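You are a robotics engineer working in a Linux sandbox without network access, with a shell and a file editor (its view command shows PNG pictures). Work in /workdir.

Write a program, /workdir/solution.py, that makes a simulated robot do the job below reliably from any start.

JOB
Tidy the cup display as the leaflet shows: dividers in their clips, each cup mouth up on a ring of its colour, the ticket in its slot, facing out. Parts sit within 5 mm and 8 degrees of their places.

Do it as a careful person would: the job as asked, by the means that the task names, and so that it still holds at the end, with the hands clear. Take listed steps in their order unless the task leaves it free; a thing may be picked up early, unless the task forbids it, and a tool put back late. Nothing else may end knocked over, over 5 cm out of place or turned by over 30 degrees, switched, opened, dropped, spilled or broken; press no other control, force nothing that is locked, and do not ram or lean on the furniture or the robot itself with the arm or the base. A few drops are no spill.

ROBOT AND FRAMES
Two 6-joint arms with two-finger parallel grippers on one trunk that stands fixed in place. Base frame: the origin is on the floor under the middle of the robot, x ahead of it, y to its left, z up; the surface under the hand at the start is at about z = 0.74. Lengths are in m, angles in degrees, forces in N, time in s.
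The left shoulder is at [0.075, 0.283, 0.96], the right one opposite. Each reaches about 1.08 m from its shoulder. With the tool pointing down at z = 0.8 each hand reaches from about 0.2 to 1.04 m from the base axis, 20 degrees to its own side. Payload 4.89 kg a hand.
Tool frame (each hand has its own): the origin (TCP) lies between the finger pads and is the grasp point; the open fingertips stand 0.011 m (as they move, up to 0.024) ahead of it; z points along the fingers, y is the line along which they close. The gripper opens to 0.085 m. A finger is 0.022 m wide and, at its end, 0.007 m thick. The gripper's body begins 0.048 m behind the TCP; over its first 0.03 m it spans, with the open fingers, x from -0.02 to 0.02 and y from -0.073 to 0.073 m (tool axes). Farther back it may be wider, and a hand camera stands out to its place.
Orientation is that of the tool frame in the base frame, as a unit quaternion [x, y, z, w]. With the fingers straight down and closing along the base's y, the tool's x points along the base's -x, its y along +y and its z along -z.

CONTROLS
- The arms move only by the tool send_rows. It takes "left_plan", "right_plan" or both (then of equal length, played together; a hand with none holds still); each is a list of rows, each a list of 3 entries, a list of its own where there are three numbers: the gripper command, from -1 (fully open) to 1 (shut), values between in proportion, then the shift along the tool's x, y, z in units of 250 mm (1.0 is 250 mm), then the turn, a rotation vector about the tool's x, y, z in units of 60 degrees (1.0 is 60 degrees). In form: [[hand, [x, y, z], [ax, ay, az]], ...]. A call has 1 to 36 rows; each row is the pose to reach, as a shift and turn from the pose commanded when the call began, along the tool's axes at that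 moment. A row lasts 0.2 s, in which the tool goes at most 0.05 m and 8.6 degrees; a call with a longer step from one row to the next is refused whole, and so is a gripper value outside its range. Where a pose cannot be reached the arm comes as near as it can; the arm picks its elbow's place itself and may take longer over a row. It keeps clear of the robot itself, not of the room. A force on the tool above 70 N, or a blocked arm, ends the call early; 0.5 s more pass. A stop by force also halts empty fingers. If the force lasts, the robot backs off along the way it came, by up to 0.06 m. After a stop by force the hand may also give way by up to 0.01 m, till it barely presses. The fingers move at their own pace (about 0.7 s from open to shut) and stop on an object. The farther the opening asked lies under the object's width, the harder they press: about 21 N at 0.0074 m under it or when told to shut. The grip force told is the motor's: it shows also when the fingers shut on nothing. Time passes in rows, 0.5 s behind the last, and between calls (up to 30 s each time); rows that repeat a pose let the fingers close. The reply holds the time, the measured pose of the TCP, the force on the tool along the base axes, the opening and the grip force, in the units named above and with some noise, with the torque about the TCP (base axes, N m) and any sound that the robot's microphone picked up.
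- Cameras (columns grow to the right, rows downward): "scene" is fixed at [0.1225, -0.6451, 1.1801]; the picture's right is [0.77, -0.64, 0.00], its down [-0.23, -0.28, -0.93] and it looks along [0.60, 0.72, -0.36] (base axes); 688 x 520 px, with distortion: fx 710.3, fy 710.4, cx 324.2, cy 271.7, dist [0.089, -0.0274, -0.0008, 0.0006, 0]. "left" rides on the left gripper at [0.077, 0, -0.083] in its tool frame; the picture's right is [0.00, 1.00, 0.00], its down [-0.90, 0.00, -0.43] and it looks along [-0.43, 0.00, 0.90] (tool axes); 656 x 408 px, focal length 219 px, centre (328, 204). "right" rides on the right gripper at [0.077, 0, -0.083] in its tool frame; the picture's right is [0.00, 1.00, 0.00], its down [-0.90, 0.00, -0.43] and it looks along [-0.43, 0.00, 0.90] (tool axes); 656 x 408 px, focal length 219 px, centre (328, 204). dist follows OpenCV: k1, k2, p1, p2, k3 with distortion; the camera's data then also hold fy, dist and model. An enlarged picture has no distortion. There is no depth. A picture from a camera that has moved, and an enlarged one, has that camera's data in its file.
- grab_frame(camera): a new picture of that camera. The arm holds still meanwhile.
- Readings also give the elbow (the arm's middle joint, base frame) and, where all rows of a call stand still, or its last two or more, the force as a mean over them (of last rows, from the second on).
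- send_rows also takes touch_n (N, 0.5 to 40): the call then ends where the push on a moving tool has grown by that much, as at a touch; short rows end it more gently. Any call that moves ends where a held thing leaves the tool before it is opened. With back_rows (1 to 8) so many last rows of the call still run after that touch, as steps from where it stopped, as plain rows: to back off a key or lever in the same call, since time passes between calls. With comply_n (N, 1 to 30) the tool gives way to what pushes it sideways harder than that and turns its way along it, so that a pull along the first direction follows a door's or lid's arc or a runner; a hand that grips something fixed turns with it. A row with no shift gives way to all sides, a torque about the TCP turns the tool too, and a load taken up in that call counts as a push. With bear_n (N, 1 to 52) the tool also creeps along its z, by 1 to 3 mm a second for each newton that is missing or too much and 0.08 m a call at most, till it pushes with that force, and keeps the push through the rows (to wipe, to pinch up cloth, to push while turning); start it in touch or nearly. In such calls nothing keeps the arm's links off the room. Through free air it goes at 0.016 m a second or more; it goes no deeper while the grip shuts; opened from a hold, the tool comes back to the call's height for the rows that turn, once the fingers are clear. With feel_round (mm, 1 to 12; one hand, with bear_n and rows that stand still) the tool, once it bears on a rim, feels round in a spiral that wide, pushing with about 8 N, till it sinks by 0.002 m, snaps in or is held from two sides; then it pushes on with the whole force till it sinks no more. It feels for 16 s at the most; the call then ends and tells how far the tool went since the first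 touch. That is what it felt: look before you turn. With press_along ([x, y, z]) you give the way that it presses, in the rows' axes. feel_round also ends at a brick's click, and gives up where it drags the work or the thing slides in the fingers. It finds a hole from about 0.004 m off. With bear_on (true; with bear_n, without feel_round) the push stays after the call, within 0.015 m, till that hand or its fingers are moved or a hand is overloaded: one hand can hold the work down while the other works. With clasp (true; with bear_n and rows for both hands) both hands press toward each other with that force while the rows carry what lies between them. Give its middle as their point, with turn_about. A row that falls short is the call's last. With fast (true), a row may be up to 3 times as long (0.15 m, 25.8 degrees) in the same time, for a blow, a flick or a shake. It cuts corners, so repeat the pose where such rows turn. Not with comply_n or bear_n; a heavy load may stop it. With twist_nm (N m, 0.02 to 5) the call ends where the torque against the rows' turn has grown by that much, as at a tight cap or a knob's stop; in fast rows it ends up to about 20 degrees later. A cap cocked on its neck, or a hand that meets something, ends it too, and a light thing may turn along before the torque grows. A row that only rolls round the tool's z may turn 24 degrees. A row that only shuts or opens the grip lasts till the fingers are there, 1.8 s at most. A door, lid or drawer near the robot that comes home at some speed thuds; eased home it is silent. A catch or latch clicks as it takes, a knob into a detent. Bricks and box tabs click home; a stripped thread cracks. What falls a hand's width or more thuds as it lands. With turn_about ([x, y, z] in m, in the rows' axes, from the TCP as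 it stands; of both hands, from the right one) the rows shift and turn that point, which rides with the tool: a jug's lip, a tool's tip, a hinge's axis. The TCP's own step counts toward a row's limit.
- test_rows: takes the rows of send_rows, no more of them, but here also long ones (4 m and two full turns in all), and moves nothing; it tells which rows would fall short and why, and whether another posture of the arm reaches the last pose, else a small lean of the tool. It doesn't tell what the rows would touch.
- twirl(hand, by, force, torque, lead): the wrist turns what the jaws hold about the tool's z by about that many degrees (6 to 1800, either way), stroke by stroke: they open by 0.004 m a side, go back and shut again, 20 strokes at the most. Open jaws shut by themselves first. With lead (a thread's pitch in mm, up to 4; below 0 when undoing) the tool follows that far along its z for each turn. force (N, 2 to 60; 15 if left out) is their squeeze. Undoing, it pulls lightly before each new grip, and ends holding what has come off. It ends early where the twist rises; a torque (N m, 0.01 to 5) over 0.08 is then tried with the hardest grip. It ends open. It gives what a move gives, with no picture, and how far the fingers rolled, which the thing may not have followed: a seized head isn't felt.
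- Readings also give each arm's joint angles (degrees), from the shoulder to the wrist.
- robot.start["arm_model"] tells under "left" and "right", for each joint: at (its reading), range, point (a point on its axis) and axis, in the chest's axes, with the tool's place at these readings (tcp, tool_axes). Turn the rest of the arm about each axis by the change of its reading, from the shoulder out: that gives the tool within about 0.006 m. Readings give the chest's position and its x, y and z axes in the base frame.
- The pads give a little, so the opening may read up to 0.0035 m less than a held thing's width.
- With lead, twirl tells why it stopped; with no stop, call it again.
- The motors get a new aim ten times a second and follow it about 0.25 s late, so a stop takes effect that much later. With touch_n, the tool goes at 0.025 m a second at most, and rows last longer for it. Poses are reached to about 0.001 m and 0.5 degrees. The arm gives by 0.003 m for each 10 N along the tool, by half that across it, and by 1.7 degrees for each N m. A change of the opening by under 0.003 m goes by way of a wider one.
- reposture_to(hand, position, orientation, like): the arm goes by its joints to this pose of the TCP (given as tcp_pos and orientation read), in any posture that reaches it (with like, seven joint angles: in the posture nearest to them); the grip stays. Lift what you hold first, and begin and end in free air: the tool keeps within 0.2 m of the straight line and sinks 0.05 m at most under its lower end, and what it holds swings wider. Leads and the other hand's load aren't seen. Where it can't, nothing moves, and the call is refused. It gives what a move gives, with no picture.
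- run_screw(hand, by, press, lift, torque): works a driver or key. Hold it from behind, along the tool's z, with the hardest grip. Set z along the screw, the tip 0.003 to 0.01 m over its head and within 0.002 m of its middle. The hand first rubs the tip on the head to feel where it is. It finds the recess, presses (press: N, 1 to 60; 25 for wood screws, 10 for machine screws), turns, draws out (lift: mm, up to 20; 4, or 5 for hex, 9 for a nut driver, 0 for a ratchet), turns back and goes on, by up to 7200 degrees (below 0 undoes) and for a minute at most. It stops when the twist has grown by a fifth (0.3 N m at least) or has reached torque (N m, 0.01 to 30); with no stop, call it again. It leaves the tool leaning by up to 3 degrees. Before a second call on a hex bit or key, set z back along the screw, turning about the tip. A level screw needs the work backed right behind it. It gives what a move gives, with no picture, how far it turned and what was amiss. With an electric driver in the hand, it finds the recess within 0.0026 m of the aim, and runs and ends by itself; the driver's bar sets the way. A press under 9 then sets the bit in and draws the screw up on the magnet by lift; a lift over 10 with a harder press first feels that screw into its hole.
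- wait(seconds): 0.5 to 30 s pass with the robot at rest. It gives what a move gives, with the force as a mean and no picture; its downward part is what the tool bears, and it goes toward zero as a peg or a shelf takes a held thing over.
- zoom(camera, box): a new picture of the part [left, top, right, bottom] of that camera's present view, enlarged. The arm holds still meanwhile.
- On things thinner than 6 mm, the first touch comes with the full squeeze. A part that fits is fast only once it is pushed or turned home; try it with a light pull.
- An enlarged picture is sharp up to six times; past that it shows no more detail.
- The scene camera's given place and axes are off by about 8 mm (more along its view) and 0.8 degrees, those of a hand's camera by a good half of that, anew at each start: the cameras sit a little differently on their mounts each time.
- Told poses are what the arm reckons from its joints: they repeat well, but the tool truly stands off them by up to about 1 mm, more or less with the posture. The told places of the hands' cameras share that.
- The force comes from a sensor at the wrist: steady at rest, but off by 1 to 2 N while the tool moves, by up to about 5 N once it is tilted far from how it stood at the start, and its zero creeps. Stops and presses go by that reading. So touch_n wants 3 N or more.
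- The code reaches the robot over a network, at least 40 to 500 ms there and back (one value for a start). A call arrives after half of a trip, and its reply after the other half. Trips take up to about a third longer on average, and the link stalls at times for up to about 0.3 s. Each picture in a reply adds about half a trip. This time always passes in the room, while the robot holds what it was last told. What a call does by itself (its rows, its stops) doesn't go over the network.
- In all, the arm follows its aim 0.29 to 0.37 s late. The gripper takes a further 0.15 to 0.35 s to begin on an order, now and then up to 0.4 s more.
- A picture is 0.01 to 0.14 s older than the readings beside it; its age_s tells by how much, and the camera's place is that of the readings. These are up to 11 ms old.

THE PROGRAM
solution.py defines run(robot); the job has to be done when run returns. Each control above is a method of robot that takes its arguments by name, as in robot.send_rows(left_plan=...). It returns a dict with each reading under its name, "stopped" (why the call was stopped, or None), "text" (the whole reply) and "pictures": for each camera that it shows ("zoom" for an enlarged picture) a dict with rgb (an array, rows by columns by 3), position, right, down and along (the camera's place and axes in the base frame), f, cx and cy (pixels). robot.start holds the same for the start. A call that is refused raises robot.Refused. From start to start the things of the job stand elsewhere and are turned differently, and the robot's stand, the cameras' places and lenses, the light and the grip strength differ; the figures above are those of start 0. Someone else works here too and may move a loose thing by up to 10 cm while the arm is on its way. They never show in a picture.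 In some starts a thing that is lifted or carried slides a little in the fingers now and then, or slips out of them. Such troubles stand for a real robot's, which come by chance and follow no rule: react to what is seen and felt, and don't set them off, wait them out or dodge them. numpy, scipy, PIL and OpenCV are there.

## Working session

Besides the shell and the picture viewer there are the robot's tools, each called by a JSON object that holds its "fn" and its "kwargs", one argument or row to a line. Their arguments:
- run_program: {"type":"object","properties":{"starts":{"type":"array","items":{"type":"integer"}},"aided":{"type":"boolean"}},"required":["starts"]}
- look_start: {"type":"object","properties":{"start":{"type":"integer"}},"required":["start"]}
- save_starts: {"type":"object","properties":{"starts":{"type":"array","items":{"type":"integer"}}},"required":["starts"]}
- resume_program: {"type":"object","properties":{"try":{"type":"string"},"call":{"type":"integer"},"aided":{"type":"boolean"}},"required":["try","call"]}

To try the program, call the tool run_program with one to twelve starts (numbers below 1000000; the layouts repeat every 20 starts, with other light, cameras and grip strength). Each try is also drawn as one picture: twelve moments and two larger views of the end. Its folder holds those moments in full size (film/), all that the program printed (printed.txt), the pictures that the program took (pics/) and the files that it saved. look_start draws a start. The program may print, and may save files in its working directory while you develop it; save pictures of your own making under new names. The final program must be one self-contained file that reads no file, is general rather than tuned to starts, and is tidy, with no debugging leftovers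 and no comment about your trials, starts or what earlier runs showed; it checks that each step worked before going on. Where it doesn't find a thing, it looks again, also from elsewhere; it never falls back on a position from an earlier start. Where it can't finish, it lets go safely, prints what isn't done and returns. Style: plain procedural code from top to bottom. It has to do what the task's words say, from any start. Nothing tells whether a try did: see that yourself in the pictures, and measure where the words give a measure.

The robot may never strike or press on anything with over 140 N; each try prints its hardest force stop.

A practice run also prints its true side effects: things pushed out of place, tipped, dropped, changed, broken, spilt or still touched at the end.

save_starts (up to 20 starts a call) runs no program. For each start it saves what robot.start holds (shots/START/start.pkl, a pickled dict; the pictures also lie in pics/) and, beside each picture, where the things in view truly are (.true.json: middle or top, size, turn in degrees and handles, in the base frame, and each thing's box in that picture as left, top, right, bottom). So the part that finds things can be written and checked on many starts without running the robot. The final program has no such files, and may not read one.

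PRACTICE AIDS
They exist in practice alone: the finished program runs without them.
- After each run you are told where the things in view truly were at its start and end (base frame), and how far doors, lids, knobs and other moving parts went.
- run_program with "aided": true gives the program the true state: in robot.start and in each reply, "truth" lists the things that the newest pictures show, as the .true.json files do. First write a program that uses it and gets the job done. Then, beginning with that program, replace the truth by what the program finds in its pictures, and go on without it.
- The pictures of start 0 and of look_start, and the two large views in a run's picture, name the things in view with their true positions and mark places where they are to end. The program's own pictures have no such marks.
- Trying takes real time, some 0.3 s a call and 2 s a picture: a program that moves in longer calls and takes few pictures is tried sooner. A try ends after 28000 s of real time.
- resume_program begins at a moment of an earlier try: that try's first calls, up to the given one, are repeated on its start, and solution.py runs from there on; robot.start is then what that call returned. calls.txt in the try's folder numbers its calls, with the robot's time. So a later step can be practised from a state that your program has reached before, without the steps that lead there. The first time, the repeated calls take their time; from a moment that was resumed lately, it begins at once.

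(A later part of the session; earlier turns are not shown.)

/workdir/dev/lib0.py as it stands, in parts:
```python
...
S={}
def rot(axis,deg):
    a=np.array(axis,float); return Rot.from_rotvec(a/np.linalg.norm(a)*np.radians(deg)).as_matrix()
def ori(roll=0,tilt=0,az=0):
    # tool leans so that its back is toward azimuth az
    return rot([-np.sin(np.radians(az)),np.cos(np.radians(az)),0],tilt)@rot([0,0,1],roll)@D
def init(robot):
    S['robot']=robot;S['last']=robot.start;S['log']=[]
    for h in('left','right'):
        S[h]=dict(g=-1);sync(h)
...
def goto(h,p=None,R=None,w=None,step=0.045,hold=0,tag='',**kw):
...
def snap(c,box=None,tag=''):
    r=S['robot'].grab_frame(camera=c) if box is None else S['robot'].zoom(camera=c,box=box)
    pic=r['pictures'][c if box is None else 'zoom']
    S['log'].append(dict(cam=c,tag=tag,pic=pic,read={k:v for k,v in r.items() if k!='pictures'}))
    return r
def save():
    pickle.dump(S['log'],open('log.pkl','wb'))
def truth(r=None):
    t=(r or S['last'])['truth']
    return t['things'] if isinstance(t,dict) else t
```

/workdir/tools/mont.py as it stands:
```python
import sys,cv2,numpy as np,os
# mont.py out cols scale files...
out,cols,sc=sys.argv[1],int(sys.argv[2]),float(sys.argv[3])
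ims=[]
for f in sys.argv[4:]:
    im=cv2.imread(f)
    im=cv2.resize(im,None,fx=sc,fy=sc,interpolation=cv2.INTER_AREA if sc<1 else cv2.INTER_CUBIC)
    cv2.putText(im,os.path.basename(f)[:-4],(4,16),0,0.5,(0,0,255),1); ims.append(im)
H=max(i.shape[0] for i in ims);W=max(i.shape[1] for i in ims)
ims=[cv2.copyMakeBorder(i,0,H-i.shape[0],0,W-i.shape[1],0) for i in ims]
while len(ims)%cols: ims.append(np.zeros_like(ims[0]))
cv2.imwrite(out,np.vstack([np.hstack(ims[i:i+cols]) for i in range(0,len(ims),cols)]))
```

```bash
cd /workdir; ls runs/004_start0 runs/004_start0/pics | grep -v json | tr '\n' ' '; cut -c1-600 runs/004_start0/printed.txt | head -40; P=runs/004_start0/pics; python3 tools/mont.py view/a.png 3 1 $(ls $P/*zoom.png | head -12)
```

```text
runs/004_start0: calls.txt film film.png log.pkl pics printed.txt solution.py  runs/004_start0/pics: 000_left.png 000_right.png 000_scene.png 004_left.png 006_left.png 009_left.png 011_left.png 014_left.png 016_left.png 019_left.png 021_left.png 024_left.png 026_zoom.png 029_zoom.png 031_zoom.png 034_zoom.png 036_zoom.png 039_zoom.png 041_zoom.png 044_zoom.png 046_zoom.png 049_zoom.png 051_zoom.png 054_zoom.png 058_right.png 060_right.png 063_right.png 065_right.png 068_right.png 070_right.png 073_right.png 075_right.png 078_right.png 080_right.png 083_right.png 085_zoom.png 087_zoom.png 090_right.png 092_scene.png 094_scene.png 096_scene.png 097_right.png 099_scene.png 100_right.png /workdir/runs/004_start0 ['.link', 'solution.py', 'printed.txt', 'pics'] True
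[{'name': 'cup display shelf', 'centre': [0.678, 0.023, 0.766], 'size': [0.25, 0.242, 0.052], 'yaw': -92.0, 'tilt': 0, 'foot_top_z': [0.74, 0.792]}, {'name': 'shelf divider', 'centre': [0.665, -0.25, 0.791], 'size': [0.21, 0.003, 0.09], 'yaw': 0.0, 'tilt': 0, 'foot_top_z': [0.746, 0.836]}, {'name': 'shelf divider', 'centre': [0.665, -0.295, 0.791], 'size': [0.21, 0.003, 0.09], 'yaw': 0.0, 'tilt': 0, 'foot_top_z': [0.746, 0.836]}, {'name': 'cup price ticket', 'centre': [0.645, -0.34, 0.767], 'size': [0.07, 0.004, 0.042], 'yaw': -180.0, 'tilt': 0, 'foot_top_z': [0.746, 0.788]}, {'name': 'blue pa
 right t 2.1 [0.4497, -0.3994, 1.1004] [0.0, 1.0, 0.002, 0.002] F [-0.2, 0.0, -0.1] T [-0.01, 0.0, -0.01] w 0.0853 0.0 | None
 left t 5.3 [0.6944, 0.0226, 0.9603] [0.0, 1.0, 0.0, 0.0] F [0.4, 0.2, 0.3] T [-0.03, 0.08, -0.01] w 0.0853 0.0 | None
 left t 7.6 [0.6668, 0.0232, 0.9049] [0.0, 0.991, 0.0, 0.13] F [0.1, -0.5, -0.1] T [0.07, 0.01, 0.02] w 0.0853 0.1 | None
 left t 11.9 [0.6775, 0.0436, 0.941] [-0.707, 0.708, 0.001, -0.002] F [0.4, -0.7, -0.3] T [0.06, 0.05, 0.01] w 0.0853 0.0 | None
 left t 15.3 [0.6865, 0.0354, 0.9226] [0.962, -0.257, -0.084, 0.024] F [0.6, 0.2, 1.3] T [-0.02, 0.06, 0.01] w 0.0853 0.0 | None
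 left t 19.6 [0.655, 0.1062, 0.9004] [-0.488, 0.846, -0.216, 0.001] F [0.8, -1.1, -1.7] T [0.05, 0.05, 0.0] w 0.0853 0.1 | None
 left t 24.1 [0.6295, -0.0151, 0.9124] [0.253, 0.943, 0.124, 0.177] F [-0.5, 0.0, -0.3] T [0.02, -0.05, -0.03] w 0.0853 0.0 | None
 left t 27.9 [0.6774, 0.0015, 0.941] [0.708, 0.706, -0.001, 0.0] F [-0.2, -0.6, 0.2] T [0.08, 0.0, 0.04] w 0.0853 0.1 | None
 left t 31.1 [0.6619, 0.0095, 0.9409] [0.939, 0.344, -0.002, 0.001] F [0.6, -0.5, 0.3] T [0.07, 0.07, 0.0] w 0.0853 0.0 | None
 left t 35.0 [0.6835, 0.08, 0.9531] [0.567, 0.806, -0.14, 0.101] F [0.2, -0.6, -1.1] T [0.03, 0.02, 0.01] w 0.0853 0.1 | None
 left t 38.9 [0.6166, 0.1353, 0.8728] [0.001, 1.0, 0.001, 0.002] F [0.6, -0.7, 0.7] T [0.09, 0.08, 0.03] w 0.0853 0.1 | None
 left t 41.8 [0.6164, -0.0853, 0.873] [0.001, 1.0, 0.001, 0.002] F [0.5, 0.3, -0.4] T [-0.03, 0.1, 0.02] w 0.0853 0.2 | None
 left t 44.3 [0.5969, 0.0269, 0.8728] [0.001, 1.0, 0.0, 0.0] F [0.3, -0.6, 0.5] T [0.06, 0.02, 0.01] w 0.0853 0.0 | None
 left t 47.4 [0.8215, 0.13, 0.8822] [0.001, 1.0, 0.0, -0.001] F [0.1, -0.9, 0.1] T [0.12, 0.02, 0.0] w 0.0853 0.2 | None
 left t 50.1 [0.8197, -0.0814, 0.8817] [0.001, 1.0, 0.0, 0.0] F [0.5, 0.3, 0.7] T [-0.05, 0.06, 0.04] w 0.0853 0.0 | None
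     ['left hand out of reach, approached as far as the arm can: row 5 (row 5: joint 3 at its end (1 is at the shoulder); short by 0.009 m and 0.0 degrees)']
 left t 54.5 [0.5789, 0.1473, 0.8776] [0.697, 0.696, -0.122, 0.124] F [0.8, -0.9, -0.4] T [0.09, 0.11, -0.01] w 0.0853 0.1 | None
 left t 57.0 [0.5585, 0.0399, 0.877] [0.697, 0.696, -0.121, 0.123] F [0.3, -0.4, -1.1] T [-0.01, 0.07, 0.0] w 0.0853 0.1 | None
 left t 60.1 [0.7833, 0.1427, 0.8875] [0.697, 0.696, -0.122, 0.123] F [0.5, -0.8, -0.9] T [0.06, 0.1, 0.02] w 0.0853 0.1 | None
 left t 64.5 [0.6606, 0.223, 0.8823] [0.0, 0.985, -0.002, 0.175] F [0.2, -0.6, -0.7] T [0.1, 0.01, 0.03] w 0.0853 0.2 | None
 left t 67.0 [0.7015, 0.2229, 0.8763] [0.0, 1.0, -0.002, 0.003] F [-0.5, -0.1, 0.4] T [-0.01, -0.06, 0.01] w 0.0853 0.0 | None
 left t 70.0 [0.492, 0.3386, 0.8855] [0.003, 0.966, -0.001, 0.259] F [0.0, -0.8, -1.0] T [0.11, -0.08, 0.07] w 0.0853 0.1 | None
 left t 72.7 [0.5538, 0.339, 0.8817] [0.002, 1.0, -0.001, 0.002] F [0.2, -0.3, -0.1] T [0.04, 0.05, 0.01] w 0.0853 0.1 | None
 left t 75.6 [0.4475, 0.4094, 1.0977] [0.001, 1.0, -0.002, 0.003] F [0.5, -0.6, -0.3] T [0.09, 0.06, -0.02] w 0.0853 0.1 | None
 right t 79.4 [0.6953, 0.0229, 0.9608] [0.0, 1.0, 0.0, 0.0] F [-0.5, 0.0, 0.1] T [0.01, -0.07, -0.01] w 0.0853 0.0 | None
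 right t 81.7 [0.667, 0.0227, 0.9049] [0.0, 0.992, 0.001, 0.13] F [-0.1, 1.2, 0.1] T [-0.16, 0.0, -0.03] w 0.0853 0.0 | None
 right t 86.0 [0.6784, 0.0437, 0.9412] [0.708, -0.706, -0.001, -0.001] F [0.0, 0.4, -0.3] T [-0.06, 0.01, -0.01] w 0.0853 0.0 | None
 right t 89.3 [0.6895, 0.039, 0.9225] [0.936, -0.34, -0.081, 0.032] F [0.1, -0.4, -0.2] T [0.04, 0.01, -0.03] w 0.0853 0.1 | None
 right t 93.4 [0.6531, -0.0202, 0.9164] [-0.49, 0.844, 0.107, 0.188] F [-1.3, 0.5, 0.1] T [-0.05, -0.15, -0.08] w 0.0853 0.0 | None
 right t 97.7 [0.6292, 0.0364, 0.9163] [0.251, 0.943, -0.019, 0.217] F [0.3, 2.1, 0.2] T [-0.24, 0.06, -0.11] w 0.0853 0.0 | None
 right t 101.3 [0.6782, 0.0018, 0.9415] [0.706, 0.708, 0.002, -0.001] F [-0.4, 0.4, -0.2] T [-0.04, -0.04, -0.01] w 0.0853 0.1 | None
 right t 104.6 [0.6621, 0.0094, 0.9415] [0.94, 0.342, 0.002, 0.001] F [0.2, 0.2, 0.0] T [-0.02, 0.05, -0.02] w 0.0853 0.0 | None
 right t 108.5 [0.6839, -0.0642, 0.9428] [0.565, 0.807, 0.141, -0.098] F [-1.1, -0.7, -0.2] T [0.12, -0.15, -0.09] w 0.0853 0.2 | None
 right t 111.4 [0.6724, -0.2764, 0.982] [0.571, 0.817, -0.071, 0.05] F [0.4, 0.6, -0.2] T [-0.06, 0.08, -0.02] w 0.0853 0.0 | None
 right t 115.0 [0.6917, -0.2902, 0.9521] [-0.001, 1.0, 0.0, 0.002] F [-0.6, 0.1, 0.1] T [-0.03, -0.09, -0.02] w 0.0853 0.0 | None
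 right t 117.2 [0.6721, -0.3149, 0.9326] [0.0, 1.0, 0.0, 0.003] F [0.2, 0.6, -0.2] T [-0.07, 0.04, -0.01] w 0.0853 0.1 | None
 right t 120.2 [0.6644, -0.3543, 0.9324] [0.384, 0.924, 0.001, 0.002] F [0.0, 0.6, -0.4] T [-0.07, 0.0, 0.02] w 0.0853 0.0 | None
 right t 125.3 [0.6698, -0.2634, 0.9523] [-0.644, 0.765, -0.001, 0.001] F [0.1, 0.0, -0.1] T [0.01, 0.03, -0.02] w 0.0853 0.1 | None
```

View /workdir/view/a.png

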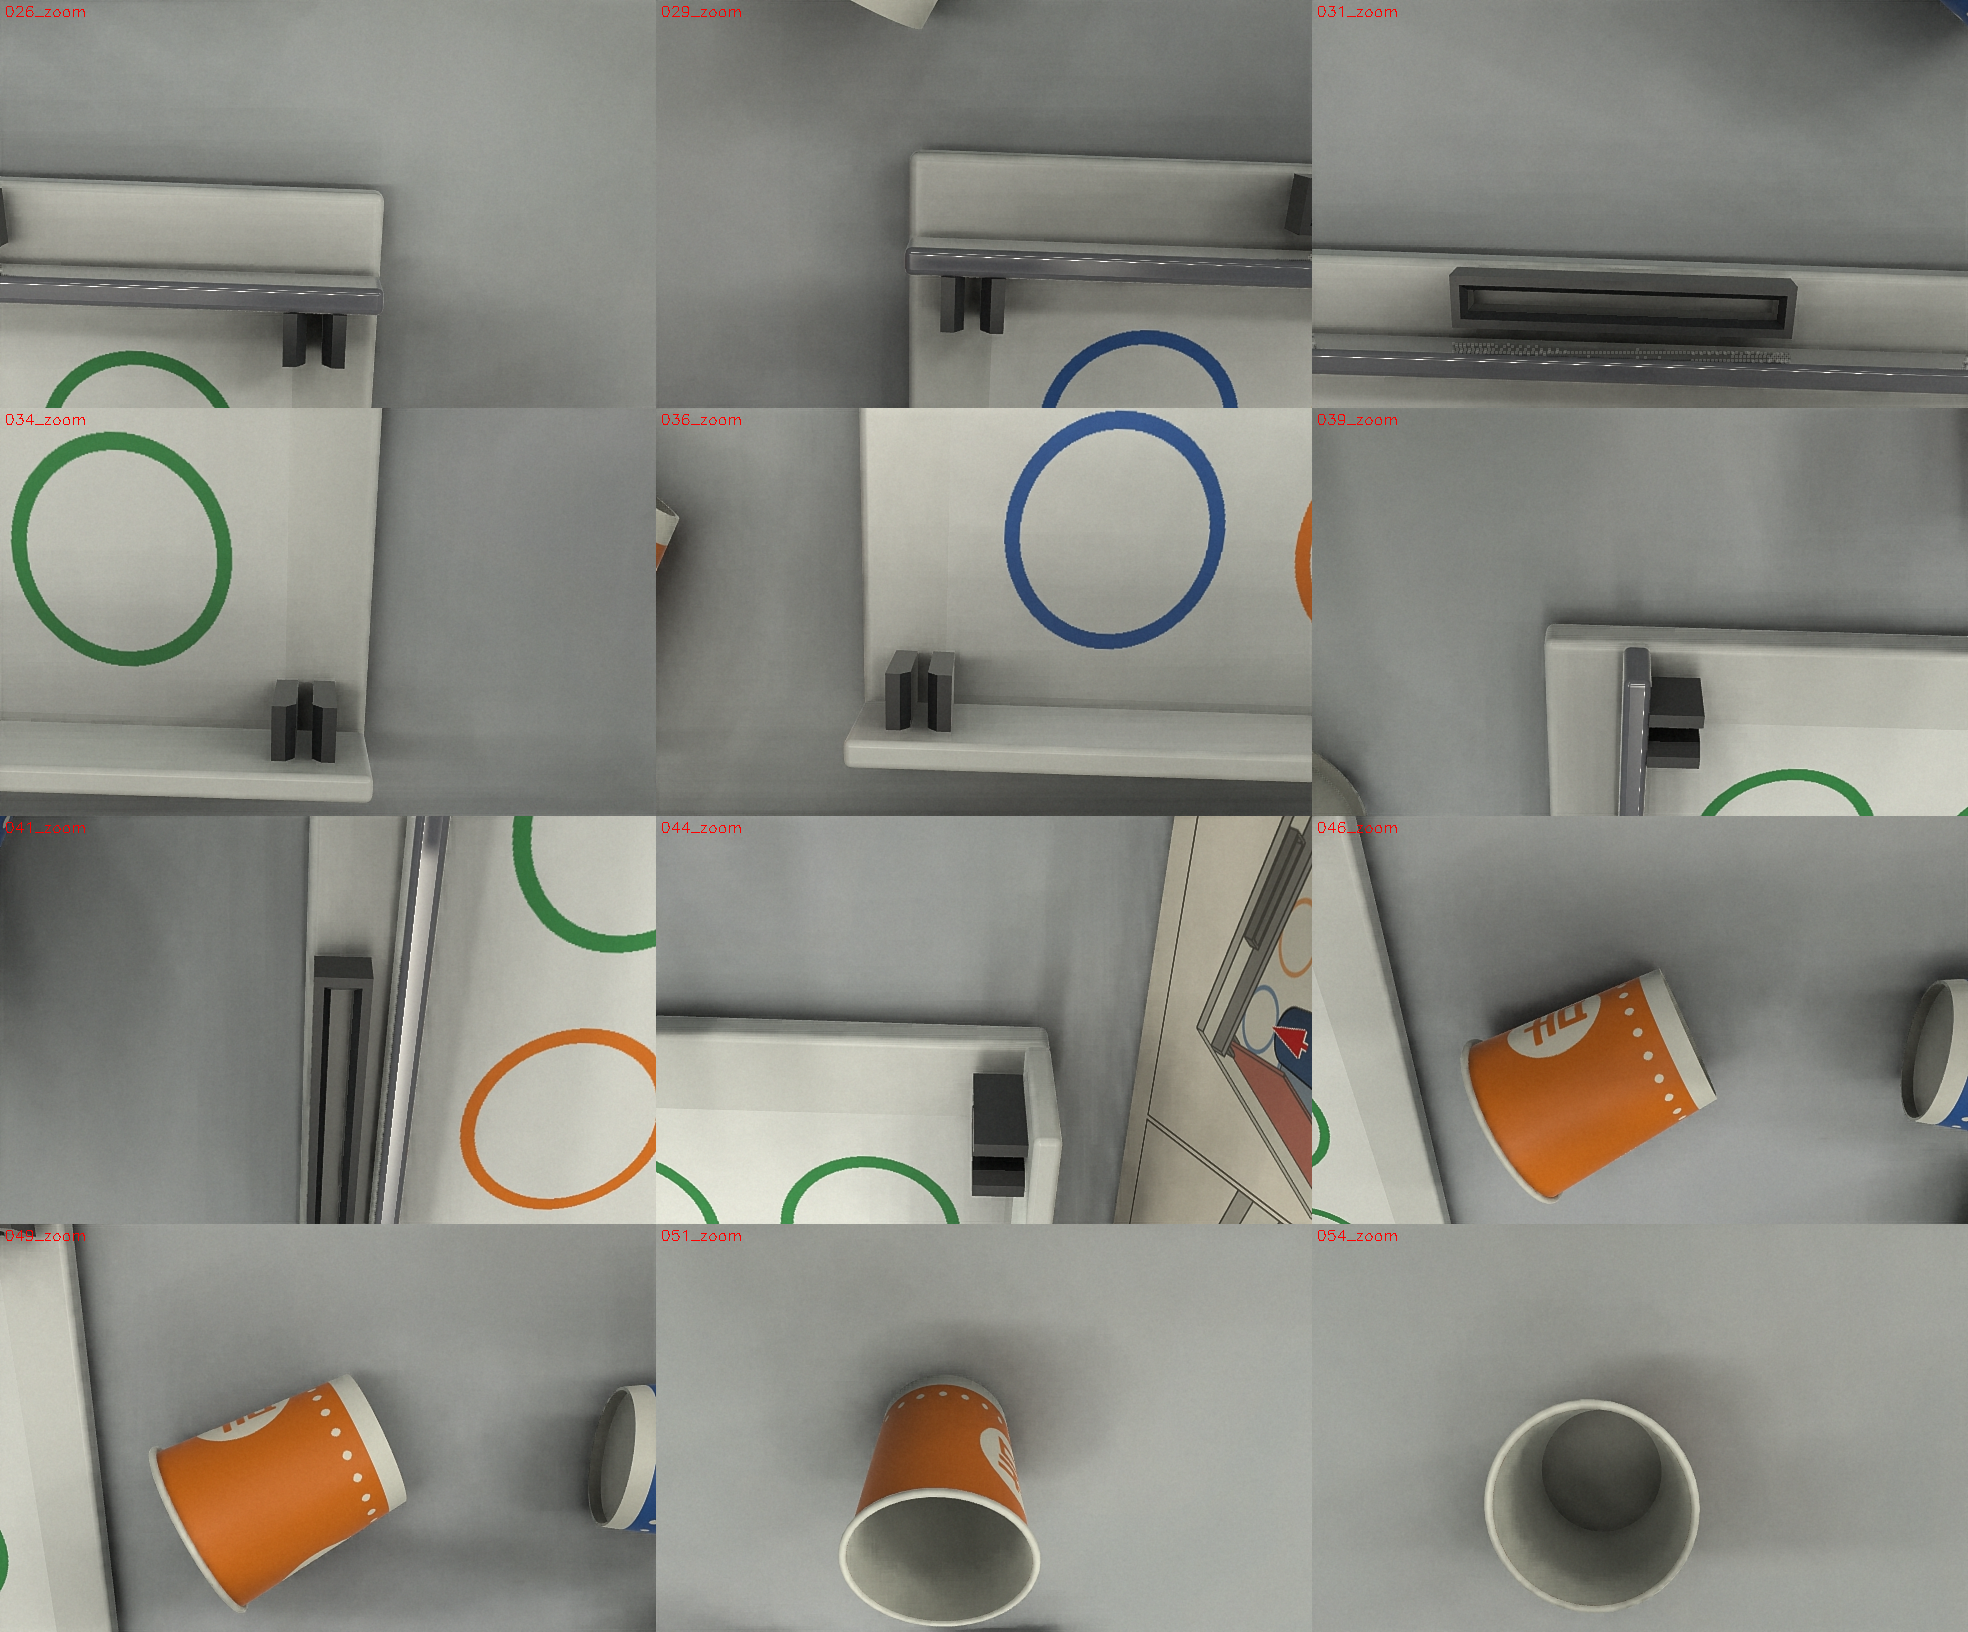

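```bash
cd /workdir; P=runs/004_start0/pics; python3 tools/mont.py view/a.png 3 1 $P/080_right.png $P/083_right.png $P/085_zoom.png $P/087_zoom.png $P/090_right.png $P/097_right.png $P/092_scene.png $P/094_scene.png $P/099_scene.png
```

```text
(no output)
```

View /workdir/view/a.png

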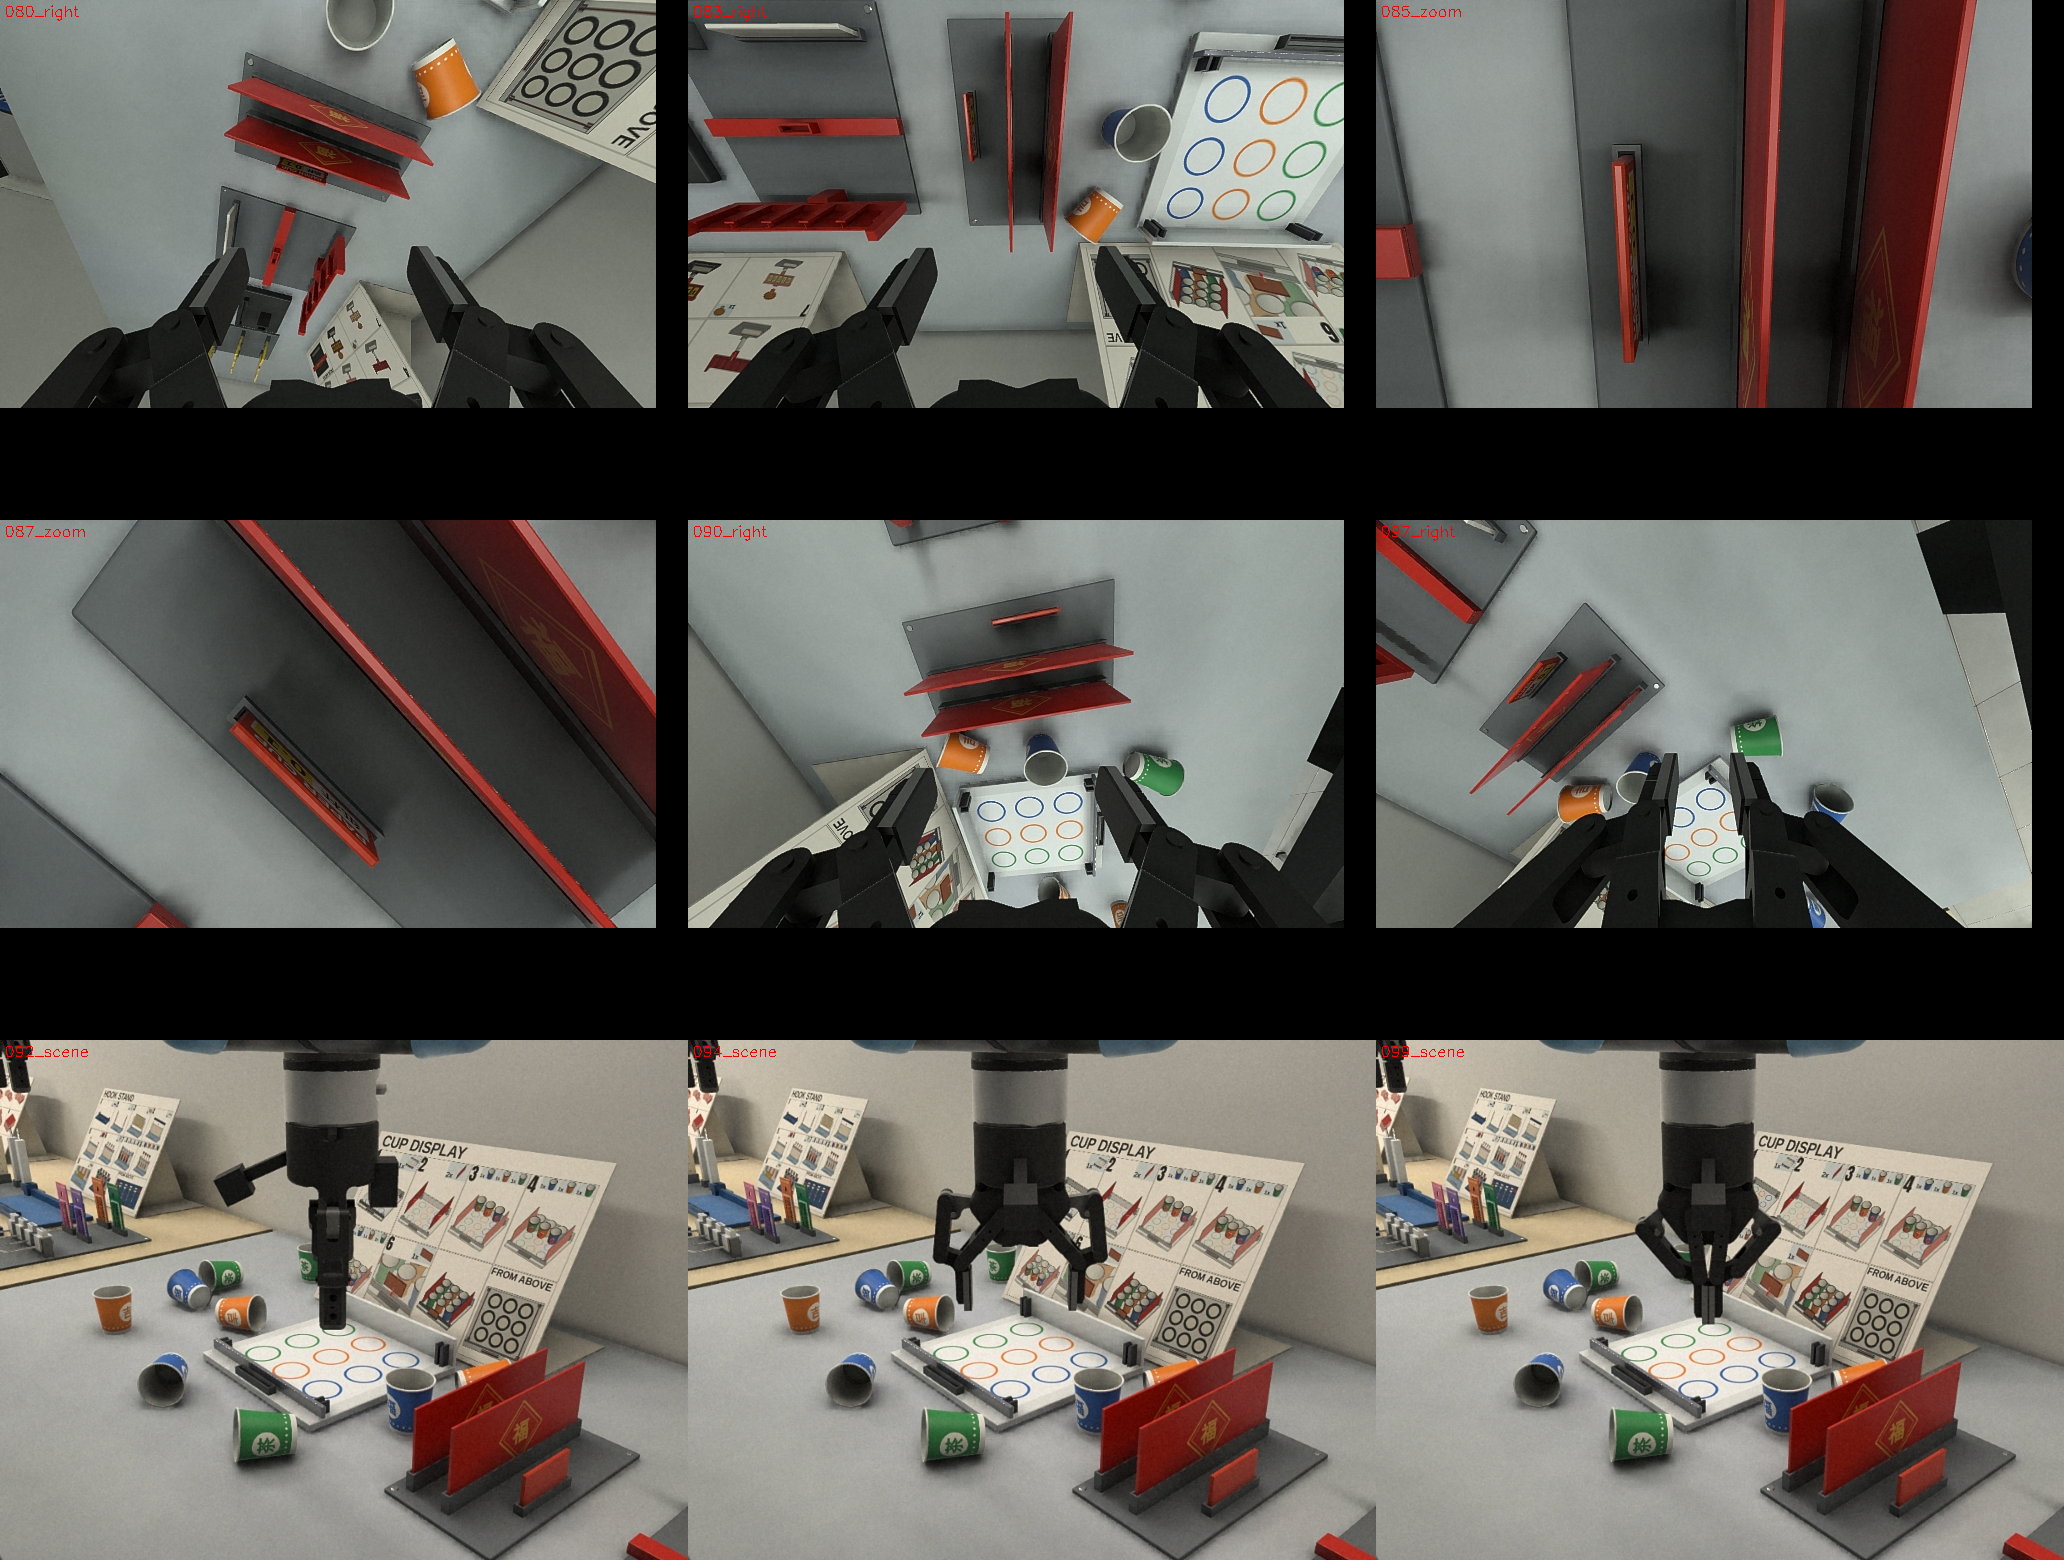

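```bash
cd /workdir; cat > dev/cal0.py <<'E'
import pickle,numpy as np,cv2
from scipy.optimize import least_squares
from scipy.spatial.transform import Rotation as Rot
L=pickle.load(open('runs/004_start0/log.pkl','rb'))
def cam(pic,d=np.zeros(7)):
    R=np.array([pic['right'],pic['down'],pic['along']]).T
    R=Rot.from_matrix(R).as_matrix()
    return dict(p=pic['position']+R@d[:3],R=R@Rot.from_rotvec(d[3:6]).as_matrix(),f=pic['f']*(1+d[6]),c=np.array([pic['cx'],pic['cy']]))
def proj(c,P):
    q=(P-c['p'])@c['R'];return q[...,:2]/q[...,2:]*c['f']+c['c']
def back(c,uv,z):
    d=np.concatenate([(uv-c['c'])/c['f'],np.ones(uv.shape[:-1]+(1,))],-1)@c['R'].T
    return c['p']+d*((z-c['p'][2])/d[...,2:])
def rings(sh):
    x,y,a,z,px,py=sh;g=np.array([[i*px,j*py] for i in(-1,0,1) for j in (-1,0,1)])
    R=np.array([[np.cos(a),-np.sin(a)],[np.sin(a),np.cos(a)]])
    return np.c_[g@R.T+[x,y],np.full(9,z)]
def observe(e,d,sh):
    c=cam(e['pic'],d);im=e['pic']['rgb'].astype(float)
    ch=im.max(2)-im.min(2);sat=ch/(im.max(2)+1)
    v,u=np.nonzero(sat>0.2);uv=np.c_[u,v].astype(float);P=back(c,uv,sh[3]);w=sat[v,u]
    out=[]
    for k,r in enumerate(rings(sh)):
        cc=r[:2].copy()
        for tol in(0.008,0.005,0.004):
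            dd=np.linalg.norm(P[:,:2]-cc,axis=1);m=abs(dd-0.024)<tol
            if m.sum()<30:break
            q=P[m,:2]-cc;A=np.c_[2*q,np.ones(m.sum())]*w[m,None];s=np.linalg.lstsq(A,(q**2).sum(1)*w[m],rcond=None)[0]
            cc=cc+s[:2];rad=np.sqrt(s[2]+s[0]**2+s[1]**2)
        else:
            cov=len(set((np.arctan2(q[:,1],q[:,0])*12/np.pi//1).astype(int)))
            if cov>=24 and np.std(dd[m])<0.0016: out.append((k,proj(c,np.r_[cc,sh[3]]),rad))
    return out
if __name__=='__main__':
    E=[e for e in L if e['tag']=='cal']
    x=np.r_[0.686,0.023,np.radians(-2),0.752,0.066,0.066,np.zeros(14)]
    for it in range(4):
        dd=lambda x,e:x[6:13] if e['cam']=='left' else x[13:20]
        O=[observe(e,dd(x,e),x[:6]) for e in E]
        def res(x):
            P=rings(x[:6]);return np.concatenate([(proj(cam(e['pic'],dd(x,e)),P[[k for k,_,_ in o]])-np.array([u for _,u,_ in o])).ravel() for e,o in zip(E,O) if o])
        r=least_squares(res,x,loss='soft_l1',f_scale=0.5,x_scale=0.01);x=r.x
        print([len(o) for o in O],np.std(r.fun),np.mean([a[2] for o in O for a in o]))
    np.set_printoptions(precision=4,suppress=True);print(x[:6],np.degrees(x[2]),x[6:13],x[13:],sep='\n')
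    P=rings(x[:6])
    for e,o in zip(E,O):
        if o: print(e['cam'],(back(cam(e['pic'],dd(x,e)),np.array([u for _,u,_ in o]),x[3])-P[[k for k,_,_ in o]]).mean(0)*1000,(back(cam(e['pic'],dd(x,e)),np.array([u for _,u,_ in o]),x[3])-P[[k for k,_,_ in o]]).std(0)*1000)
    np.save('dev/cal0.npy',x)
E
python3 dev/cal0.py
```

```text
[9, 9, 9, 9, 9, 9, 9, 9, 9, 9, 9, 9, 9, 9, 9, 9, 9, 9] 0.5170706512404228 0.02312256177035704
[9, 9, 9, 9, 9, 9, 9, 9, 9, 9, 9, 9, 9, 9, 9, 9, 9, 9] 0.516011269470562 0.024147366904517378
[9, 9, 9, 9, 9, 9, 9, 9, 9, 9, 9, 9, 9, 9, 9, 9, 9, 9] 0.5160253598027853 0.024152162293570336
[9, 9, 9, 9, 9, 9, 9, 9, 9, 9, 9, 9, 9, 9, 9, 9, 9, 9] 0.516025240146049 0.024152152972305885
[ 0.6872  0.0226 -0.043   0.7521  0.0693  0.0693]
-2.46324506555102
[ 0.0013  0.0056 -0.0137  0.0025  0.0053  0.0086 -0.0128]
[ 0.0007 -0.0008 -0.006  -0.0088  0.0024  0.0119 -0.0013]
left [-0.6941 -0.0624  0.    ] [0.1425 0.0816 0.    ]
left [-0.3301 -0.2973  0.    ] [0.1883 0.3765 0.    ]
left [-1.169  -0.0108  0.    ] [0.0593 0.1236 0.    ]
left [-1.2408  0.0373  0.    ] [0.104 0.209 0.   ]
left [-1.2351  0.1947  0.    ] [0.1391 0.1747 0.    ]
left [-0.4594 -0.2633  0.    ] [0.176  0.3573 0.    ]
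left [-0.5215 -0.2934  0.    ] [0.1122 0.0921 0.    ]
left [-0.8983 -0.5054  0.    ] [0.1165 0.0978 0.    ]
left [-0.6803  0.0369  0.    ] [0.0725 0.311  0.    ]
right [ 0.3986 -0.1289  0.    ] [0.1705 0.2284 0.    ]
right [0.6848 0.247  0.    ] [0.415  0.2753 0.    ]
right [1.0615 0.0774 0.    ] [0.1702 0.159  0.    ]
right [ 1.1193 -0.0238  0.    ] [0.1324 0.12   0.    ]
right [ 0.7441 -0.0308  0.    ] [0.2242 0.2002 0.    ]
right [0.6385 0.1776 0.    ] [0.2581 0.2618 0.    ]
right [0.7355 0.3535 0.    ] [0.1614 0.0794 0.    ]
right [0.8967 0.5433 0.    ] [0.1301 0.1507 0.    ]
right [0.4613 0.122  0.    ] [0.2734 0.3142 0.    ]
```

```bash
cd /workdir; cat > dev/cal1.py <<'E'
from cal0 import *
np.set_printoptions(precision=4,suppress=True,linewidth=150)
def cam2(pic,d):
    pic=dict(pic);pic['cx']-=0.5;pic['cy']-=0.5
    return pic
for e in L: e['pic']=cam2(e['pic'],None)
if __name__=='__main__':
 for h in('left','right'):
  for fitf in(0,1):
    E=[e for e in L if e['tag']=='cal' and e['cam']==h]
    x=np.r_[0.686,0.023,np.radians(-2),0.752,0.069,0.069,np.zeros(7)]
    for it in range(3):
        O=[observe(e,x[6:],x[:6]) for e in E]
        def res(x):
            P=rings(x[:6]);return np.concatenate([(proj(cam(e['pic'],x[6:]),P[[k for k,_,_ in o]])-np.array([u for _,u,_ in o])).ravel() for e,o in zip(E,O) if o]+[[x[-1]*(1e5 if not fitf else 0)]])
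        r=least_squares(res,x,loss='soft_l1',f_scale=0.5,x_scale=0.01);x=r.x
    print(h,fitf,np.std(r.fun),np.mean([a[2] for o in O for a in o]))
    print(x[:6],np.degrees(x[2]),x[6:13]); print('   sd',np.sqrt(np.diag(np.linalg.inv(r.jac.T@r.jac)))*np.std(r.fun)*1000)
    P=rings(x[:6])
    print(np.array([(back(cam(e['pic'],x[6:]),np.array([u for _,u,_ in o]),x[3])-P[[k for k,_,_ in o]]).mean(0)[:2]*1000 for e,o in zip(E,O)]).T.round(2))
    np.save(f'dev/cal_{h}{fitf}.npy',x)
E
cd dev; ln -s ../runs runs; ln -s . dev; python3 cal1.py
```

```text
left 0 0.10493202482736648 0.023355575485454205
[ 0.686   0.0224 -0.0445  0.7516  0.067   0.067 ] -2.551107287365345 [ 0.0023  0.0017 -0.0073  0.0008 -0.0014  0.0082  0.    ]
   sd [0.0292 0.0227 2.0528 0.0675 0.188  0.1893 0.1765 0.2671 0.7521 0.5441 0.912  1.903  0.001 ]
[[ 0.15  0.11 -0.09  0.   -0.29  0.12  0.13  0.01 -0.06]
 [-0.16 -0.14 -0.02  0.16 -0.04  0.01  0.1   0.02  0.1 ]]
left 1 0.10442167520901703 0.023308644310772453
[ 0.6859  0.0224 -0.0446  0.7516  0.0668  0.0669] -2.557868145123108 [ 0.0023  0.0016 -0.0072  0.001  -0.0014  0.0084  0.0018]
   sd [0.0324 0.0226 2.0429 0.0695 0.2154 0.218  0.1752 0.275  0.7526 0.5634 0.9069 1.8941 1.533 ]
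[[ 0.16  0.11 -0.09  0.01 -0.29  0.12  0.13  0.   -0.06]
 [-0.16 -0.13 -0.02  0.16 -0.04  0.01  0.1   0.02  0.09]]
right 0 0.0930021664099748 0.023339523462334262
[ 0.6877  0.0229 -0.0363  0.7522  0.0669  0.067 ] -2.0807675487924886 [-0.0007 -0.0013  0.003  -0.0018  0.0071  0.0071  0.    ]
   sd [0.0236 0.0177 1.547  0.071  0.1576 0.1585 0.1411 0.2427 0.6049 0.5326 0.7541 1.4016 0.0009]
[[-0.3   0.14  0.05  0.04 -0.    0.06  0.11  0.06 -0.02]
 [-0.01  0.02  0.09 -0.07  0.05 -0.1  -0.02  0.09 -0.13]]
right 1 0.09231410916384508 0.02328390853507699
[ 0.6877  0.0229 -0.0363  0.7521  0.0668  0.0668] -2.0813339299649325 [-0.0007 -0.0015  0.0033 -0.0016  0.0071  0.0071  0.0018]
   sd [0.0262 0.0175 1.5342 0.0751 0.1849 0.1863 0.14   0.2542 0.6129 0.5368 0.7476 1.3907 1.2155]
[[-0.29  0.13  0.05  0.04  0.    0.07  0.11  0.06 -0.02]
 [-0.01  0.02  0.1  -0.07  0.06 -0.11 -0.02  0.09 -0.13]]
```

```bash
cd /workdir/dev; cat > rect.py <<'E'
from cal1 import *
import sys
def rect(e,z,u0,v0,half=0.03,res=0.0001,plane='z'):
    x=np.load(f"cal_{e['cam']}0.npy");c=cam(e['pic'],x[6:]);a=x[2]
    R=np.array([[np.cos(a),-np.sin(a),0],[np.sin(a),np.cos(a),0],[0,0,1]])
    n=int(2*half/res);g=(np.arange(n)-n/2)*res
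    A,B=np.meshgrid(g,g)
    if plane=='z':Q=np.stack([u0+A,v0-B,np.full_like(A,z)],-1);a0,b0=u0,v0
    if plane=='v':Q=np.stack([u0+A,np.full_like(A,v0),z-B],-1);a0,b0=u0,z
    if plane=='u':Q=np.stack([np.full_like(A,u0),v0+A,z-B],-1);a0,b0=v0,z
    uv=proj(c,Q@R.T+[x[0],x[1],x[3]]).astype(np.float32)
    im=cv2.remap(e['pic']['rgb'][:,:,::-1].copy(),uv[...,0],uv[...,1],cv2.INTER_CUBIC)
    im=(255*(im/255.)**0.6).astype(np.uint8)
    ov=im.copy()
    for k in range(-300,301,5):
        i=int(round((k/1000-a0)/res+n/2));j=int(round(-(k/1000-b0)/res+n/2))
        if 0<=i<n: cv2.line(ov,(i,0),(i,n),(0,255,255),1);cv2.putText(im,str(k),(i-12,12),0,0.4,(0,0,255));cv2.putText(ov,str(k),(i-12,12),0,0.4,(0,0,255))
        if 0<=j<n: cv2.line(ov,(0,j),(n,j),(0,255,255),1);cv2.putText(im,str(k),(0,j+4),0,0.4,(0,0,255));cv2.putText(ov,str(k),(0,j+4),0,0.4,(0,0,255))
    return cv2.addWeighted(im,0.7,ov,0.3,0)
Z=[e for e in L if e['tag'] in('clip','slot')]
if __name__=='__main__':
    ims=[rect(Z[0],0.018,-0.11,0.11),rect(Z[5],0.018,-0.11,0.11),rect(Z[3],0.034,0.1,0.11),rect(Z[7],0.034,0.1,0.11),rect(Z[2],0.011,-0.12,0.025),rect(Z[6],0.011,-0.12,0.025)]
    cv2.imwrite('../view/a.png',np.vstack([np.hstack(ims[0::2]),np.hstack(ims[1::2])]))
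E
python3 rect.py
```

```text
(no output)
```

View /workdir/view/a.png

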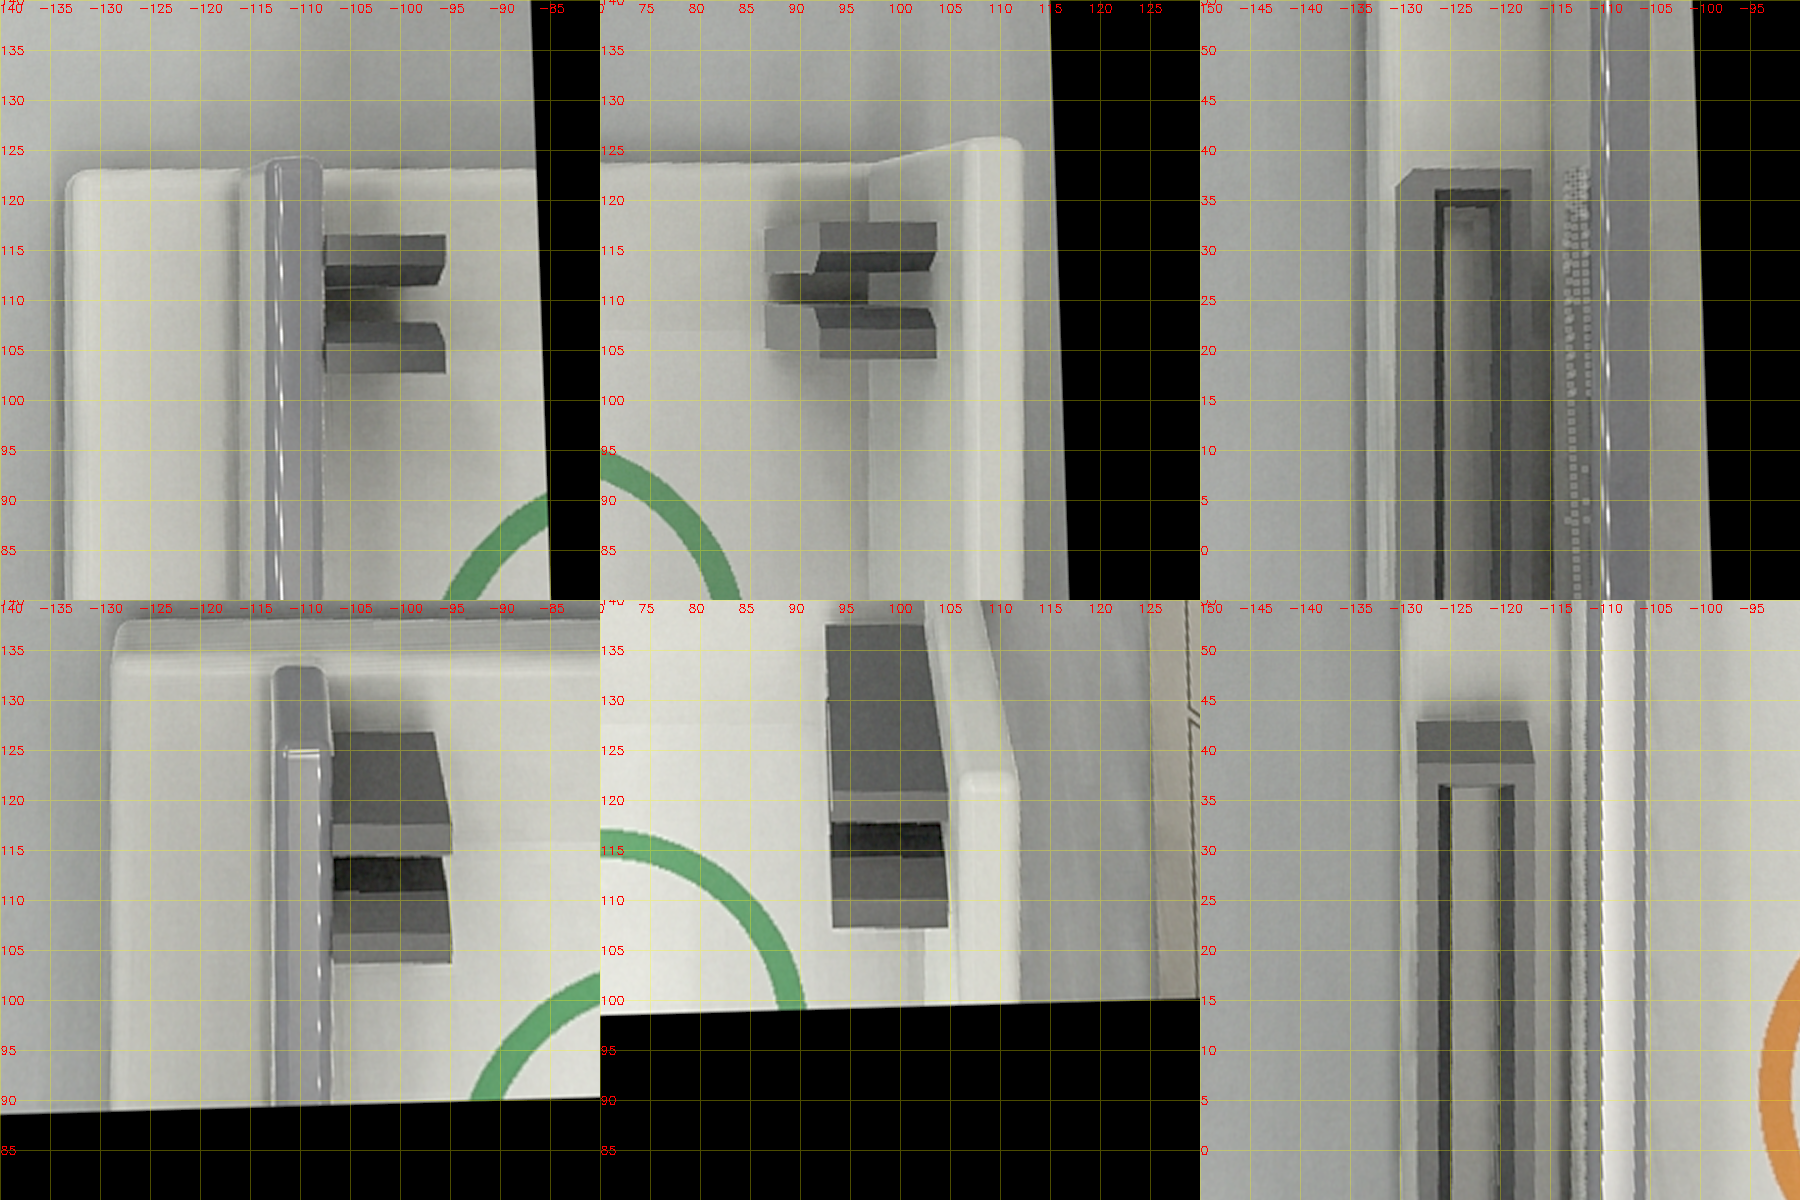

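```bash
cd /workdir; cat dev/lib0.py > solution.py; cat >> solution.py <<'E'
def tr(name,near,cam):
    r=snap(cam)
    ts=[t for t in truth(r) if name in t['name']]
    if not ts: print('   none');return
    t=min(ts,key=lambda t:np.linalg.norm(np.array(t['centre'])-near));print('   TRUTH',t['name'],t['centre'],t['yaw'],t['tilt'],t['foot_top_z']);return t
def run(robot):
    init(robot)
    c=np.array([0.6877,0.0229,0.752]);Rs=rot([0,0,1],-2.15)
    h='right'
    goto('left',[0.45,0.4,1.1],D)
    for y,v in((-0.25,0.1105),(-0.295,-0.1105)):
        goto(h,[0.666,y,0.90],D,w=0.025);goto(h,[0.666,y,0.826],hold=1);snap(h)
        goto(h,w=0,hold=2,tag='shut');tr('divider',[0.665,y,0.79],h)
        goto(h,[0.666,y,0.86],step=0.01,tag='lift')
        goto(h,[0.666,y,0.95],tag='lift');tr('divider',[0.665,y,0.9],h);snap('scene')
        p=c+Rs@[0,v,0.08]
        goto(h,p+[0,0,0.12],Rs@D);goto(h,p+[0,0,0.045],hold=2);tr('divider',p,h);snap('scene')
        goto(h,p+[0,0,-0.003],step=0.005,touch_n=6,tag='insert');tr('divider',p,h)
        goto(h,p+[0,0,-0.003],step=0.002,touch_n=15,tag='insert');tr('divider',p,h)
        goto(h,w=0.025,hold=1);goto(h,p+[0,0,0.1]);tr('divider',p,h)
    # ticket
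    goto(h,[0.646,-0.34,0.90],D,w=0.025);goto(h,[0.646,-0.34,0.790],hold=1);snap(h)
    goto(h,w=0,hold=2,tag='shut');goto(h,[0.646,-0.34,0.9],tag='lift');tr('ticket',S[h]['p'],h)
    Rt=Rs@rot([0,0,1],90)@D;p=c+Rs@[-0.1227,0,0.044]
    goto(h,p+[0,0,0.11],Rt);goto(h,p+[0,0,0.025],hold=2);tr('ticket',p,h);snap('scene',[200,270,350,400])
    goto(h,p+[0,0,-0.003],step=0.005,touch_n=6,tag='insert');tr('ticket',p,h)
    goto(h,w=0.025,hold=1);goto(h,p+[0,0,0.15]);tr('ticket',p,h)
    # upright blue cup, rim pinch
    cp=np.array([0.650,-0.16,0.803]);Rp=rot([0,0,1],90)@D
    p=cp+[-0.0265,0,0.004]
    goto(h,p+[0,0,0.1],Rp,w=0.02);snap(h);goto(h,p,hold=1);goto(h,w=0,hold=2,tag='pinch');tr('blue',cp,h)
    goto(h,p+[0,0,0.13]);tr('blue',cp+[0,0,0.1],h);snap('scene')
    q=c+Rs@[0.067-0.0265,-0.067,0.067]
    goto(h,q+[0,0,0.12],Rs@Rp);goto(h,q+[0,0,0.02]);tr('blue',q,h)
    goto(h,q+[0,0,-0.004],step=0.004,touch_n=3,tag='down');tr('blue',q,h)
    goto(h,w=0.016,hold=1);goto(h,q+[0,0,0.1]);tr('blue',q,h);print('ring',c+Rs@[0.067,-0.067,0])
    goto(h,[0.45,-0.4,1.1],D)
    # upright orange, outside
    h='left';cp=np.array([0.517,0.33,0.803]);p=cp+[0,0,-0.004]
    goto(h,p+[0,0,0.1],D,w=0.075);goto(h,p,hold=1)
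    for w in(0.056,0.052,0.048,0.04): goto(h,w=w,hold=2,tag='grip');tr('orange',cp,h)
    goto(h,p+[0,0,0.1]);tr('orange',cp+[0,0,0.1],h)
    goto(h,p+[0,0,0.01]);goto(h,p+[0,0,-0.004],step=0.004,touch_n=3,tag='down');goto(h,w=0.075,hold=1);goto(h,p+[0,0,0.1]);tr('orange',cp,h)
    # lying blue
    cp=np.array([0.477,0.094,0.765]);az=-130
    a=np.array([np.cos(np.radians(az)),np.sin(np.radians(az)),0])
    R=ori(az+180,25,az);p=cp+a*0.006+[0,0,0.006]
    goto(h,p-R[:,2]*0.1,R,w=0.08);snap(h);goto(h,p,hold=1);snap('scene');goto(h,w=0.044,hold=2,tag='grip');tr('blue',cp,h)
    goto(h,p+[0,0,0.12]);tr('blue',cp+[0,0,0.1],h)
    R2=rot(np.cross(a,[0,0,1]),83)@R
    goto(h,[0.40,0.2,0.9],R2);t=tr('blue',S[h]['p'],h);snap('scene')
    goto(h,[0.40,0.2,0.80]);goto(h,[0.40,0.2,0.76],step=0.004,touch_n=3,tag='down');tr('blue',S[h]['p'],h);snap('scene')
    goto(h,w=0.08,hold=1);goto(h,S[h]['p']-R2[:,2]*0.08);tr('blue',[0.4,0.2,0.77],h)
    save()
E
```

```text
(no output)
```

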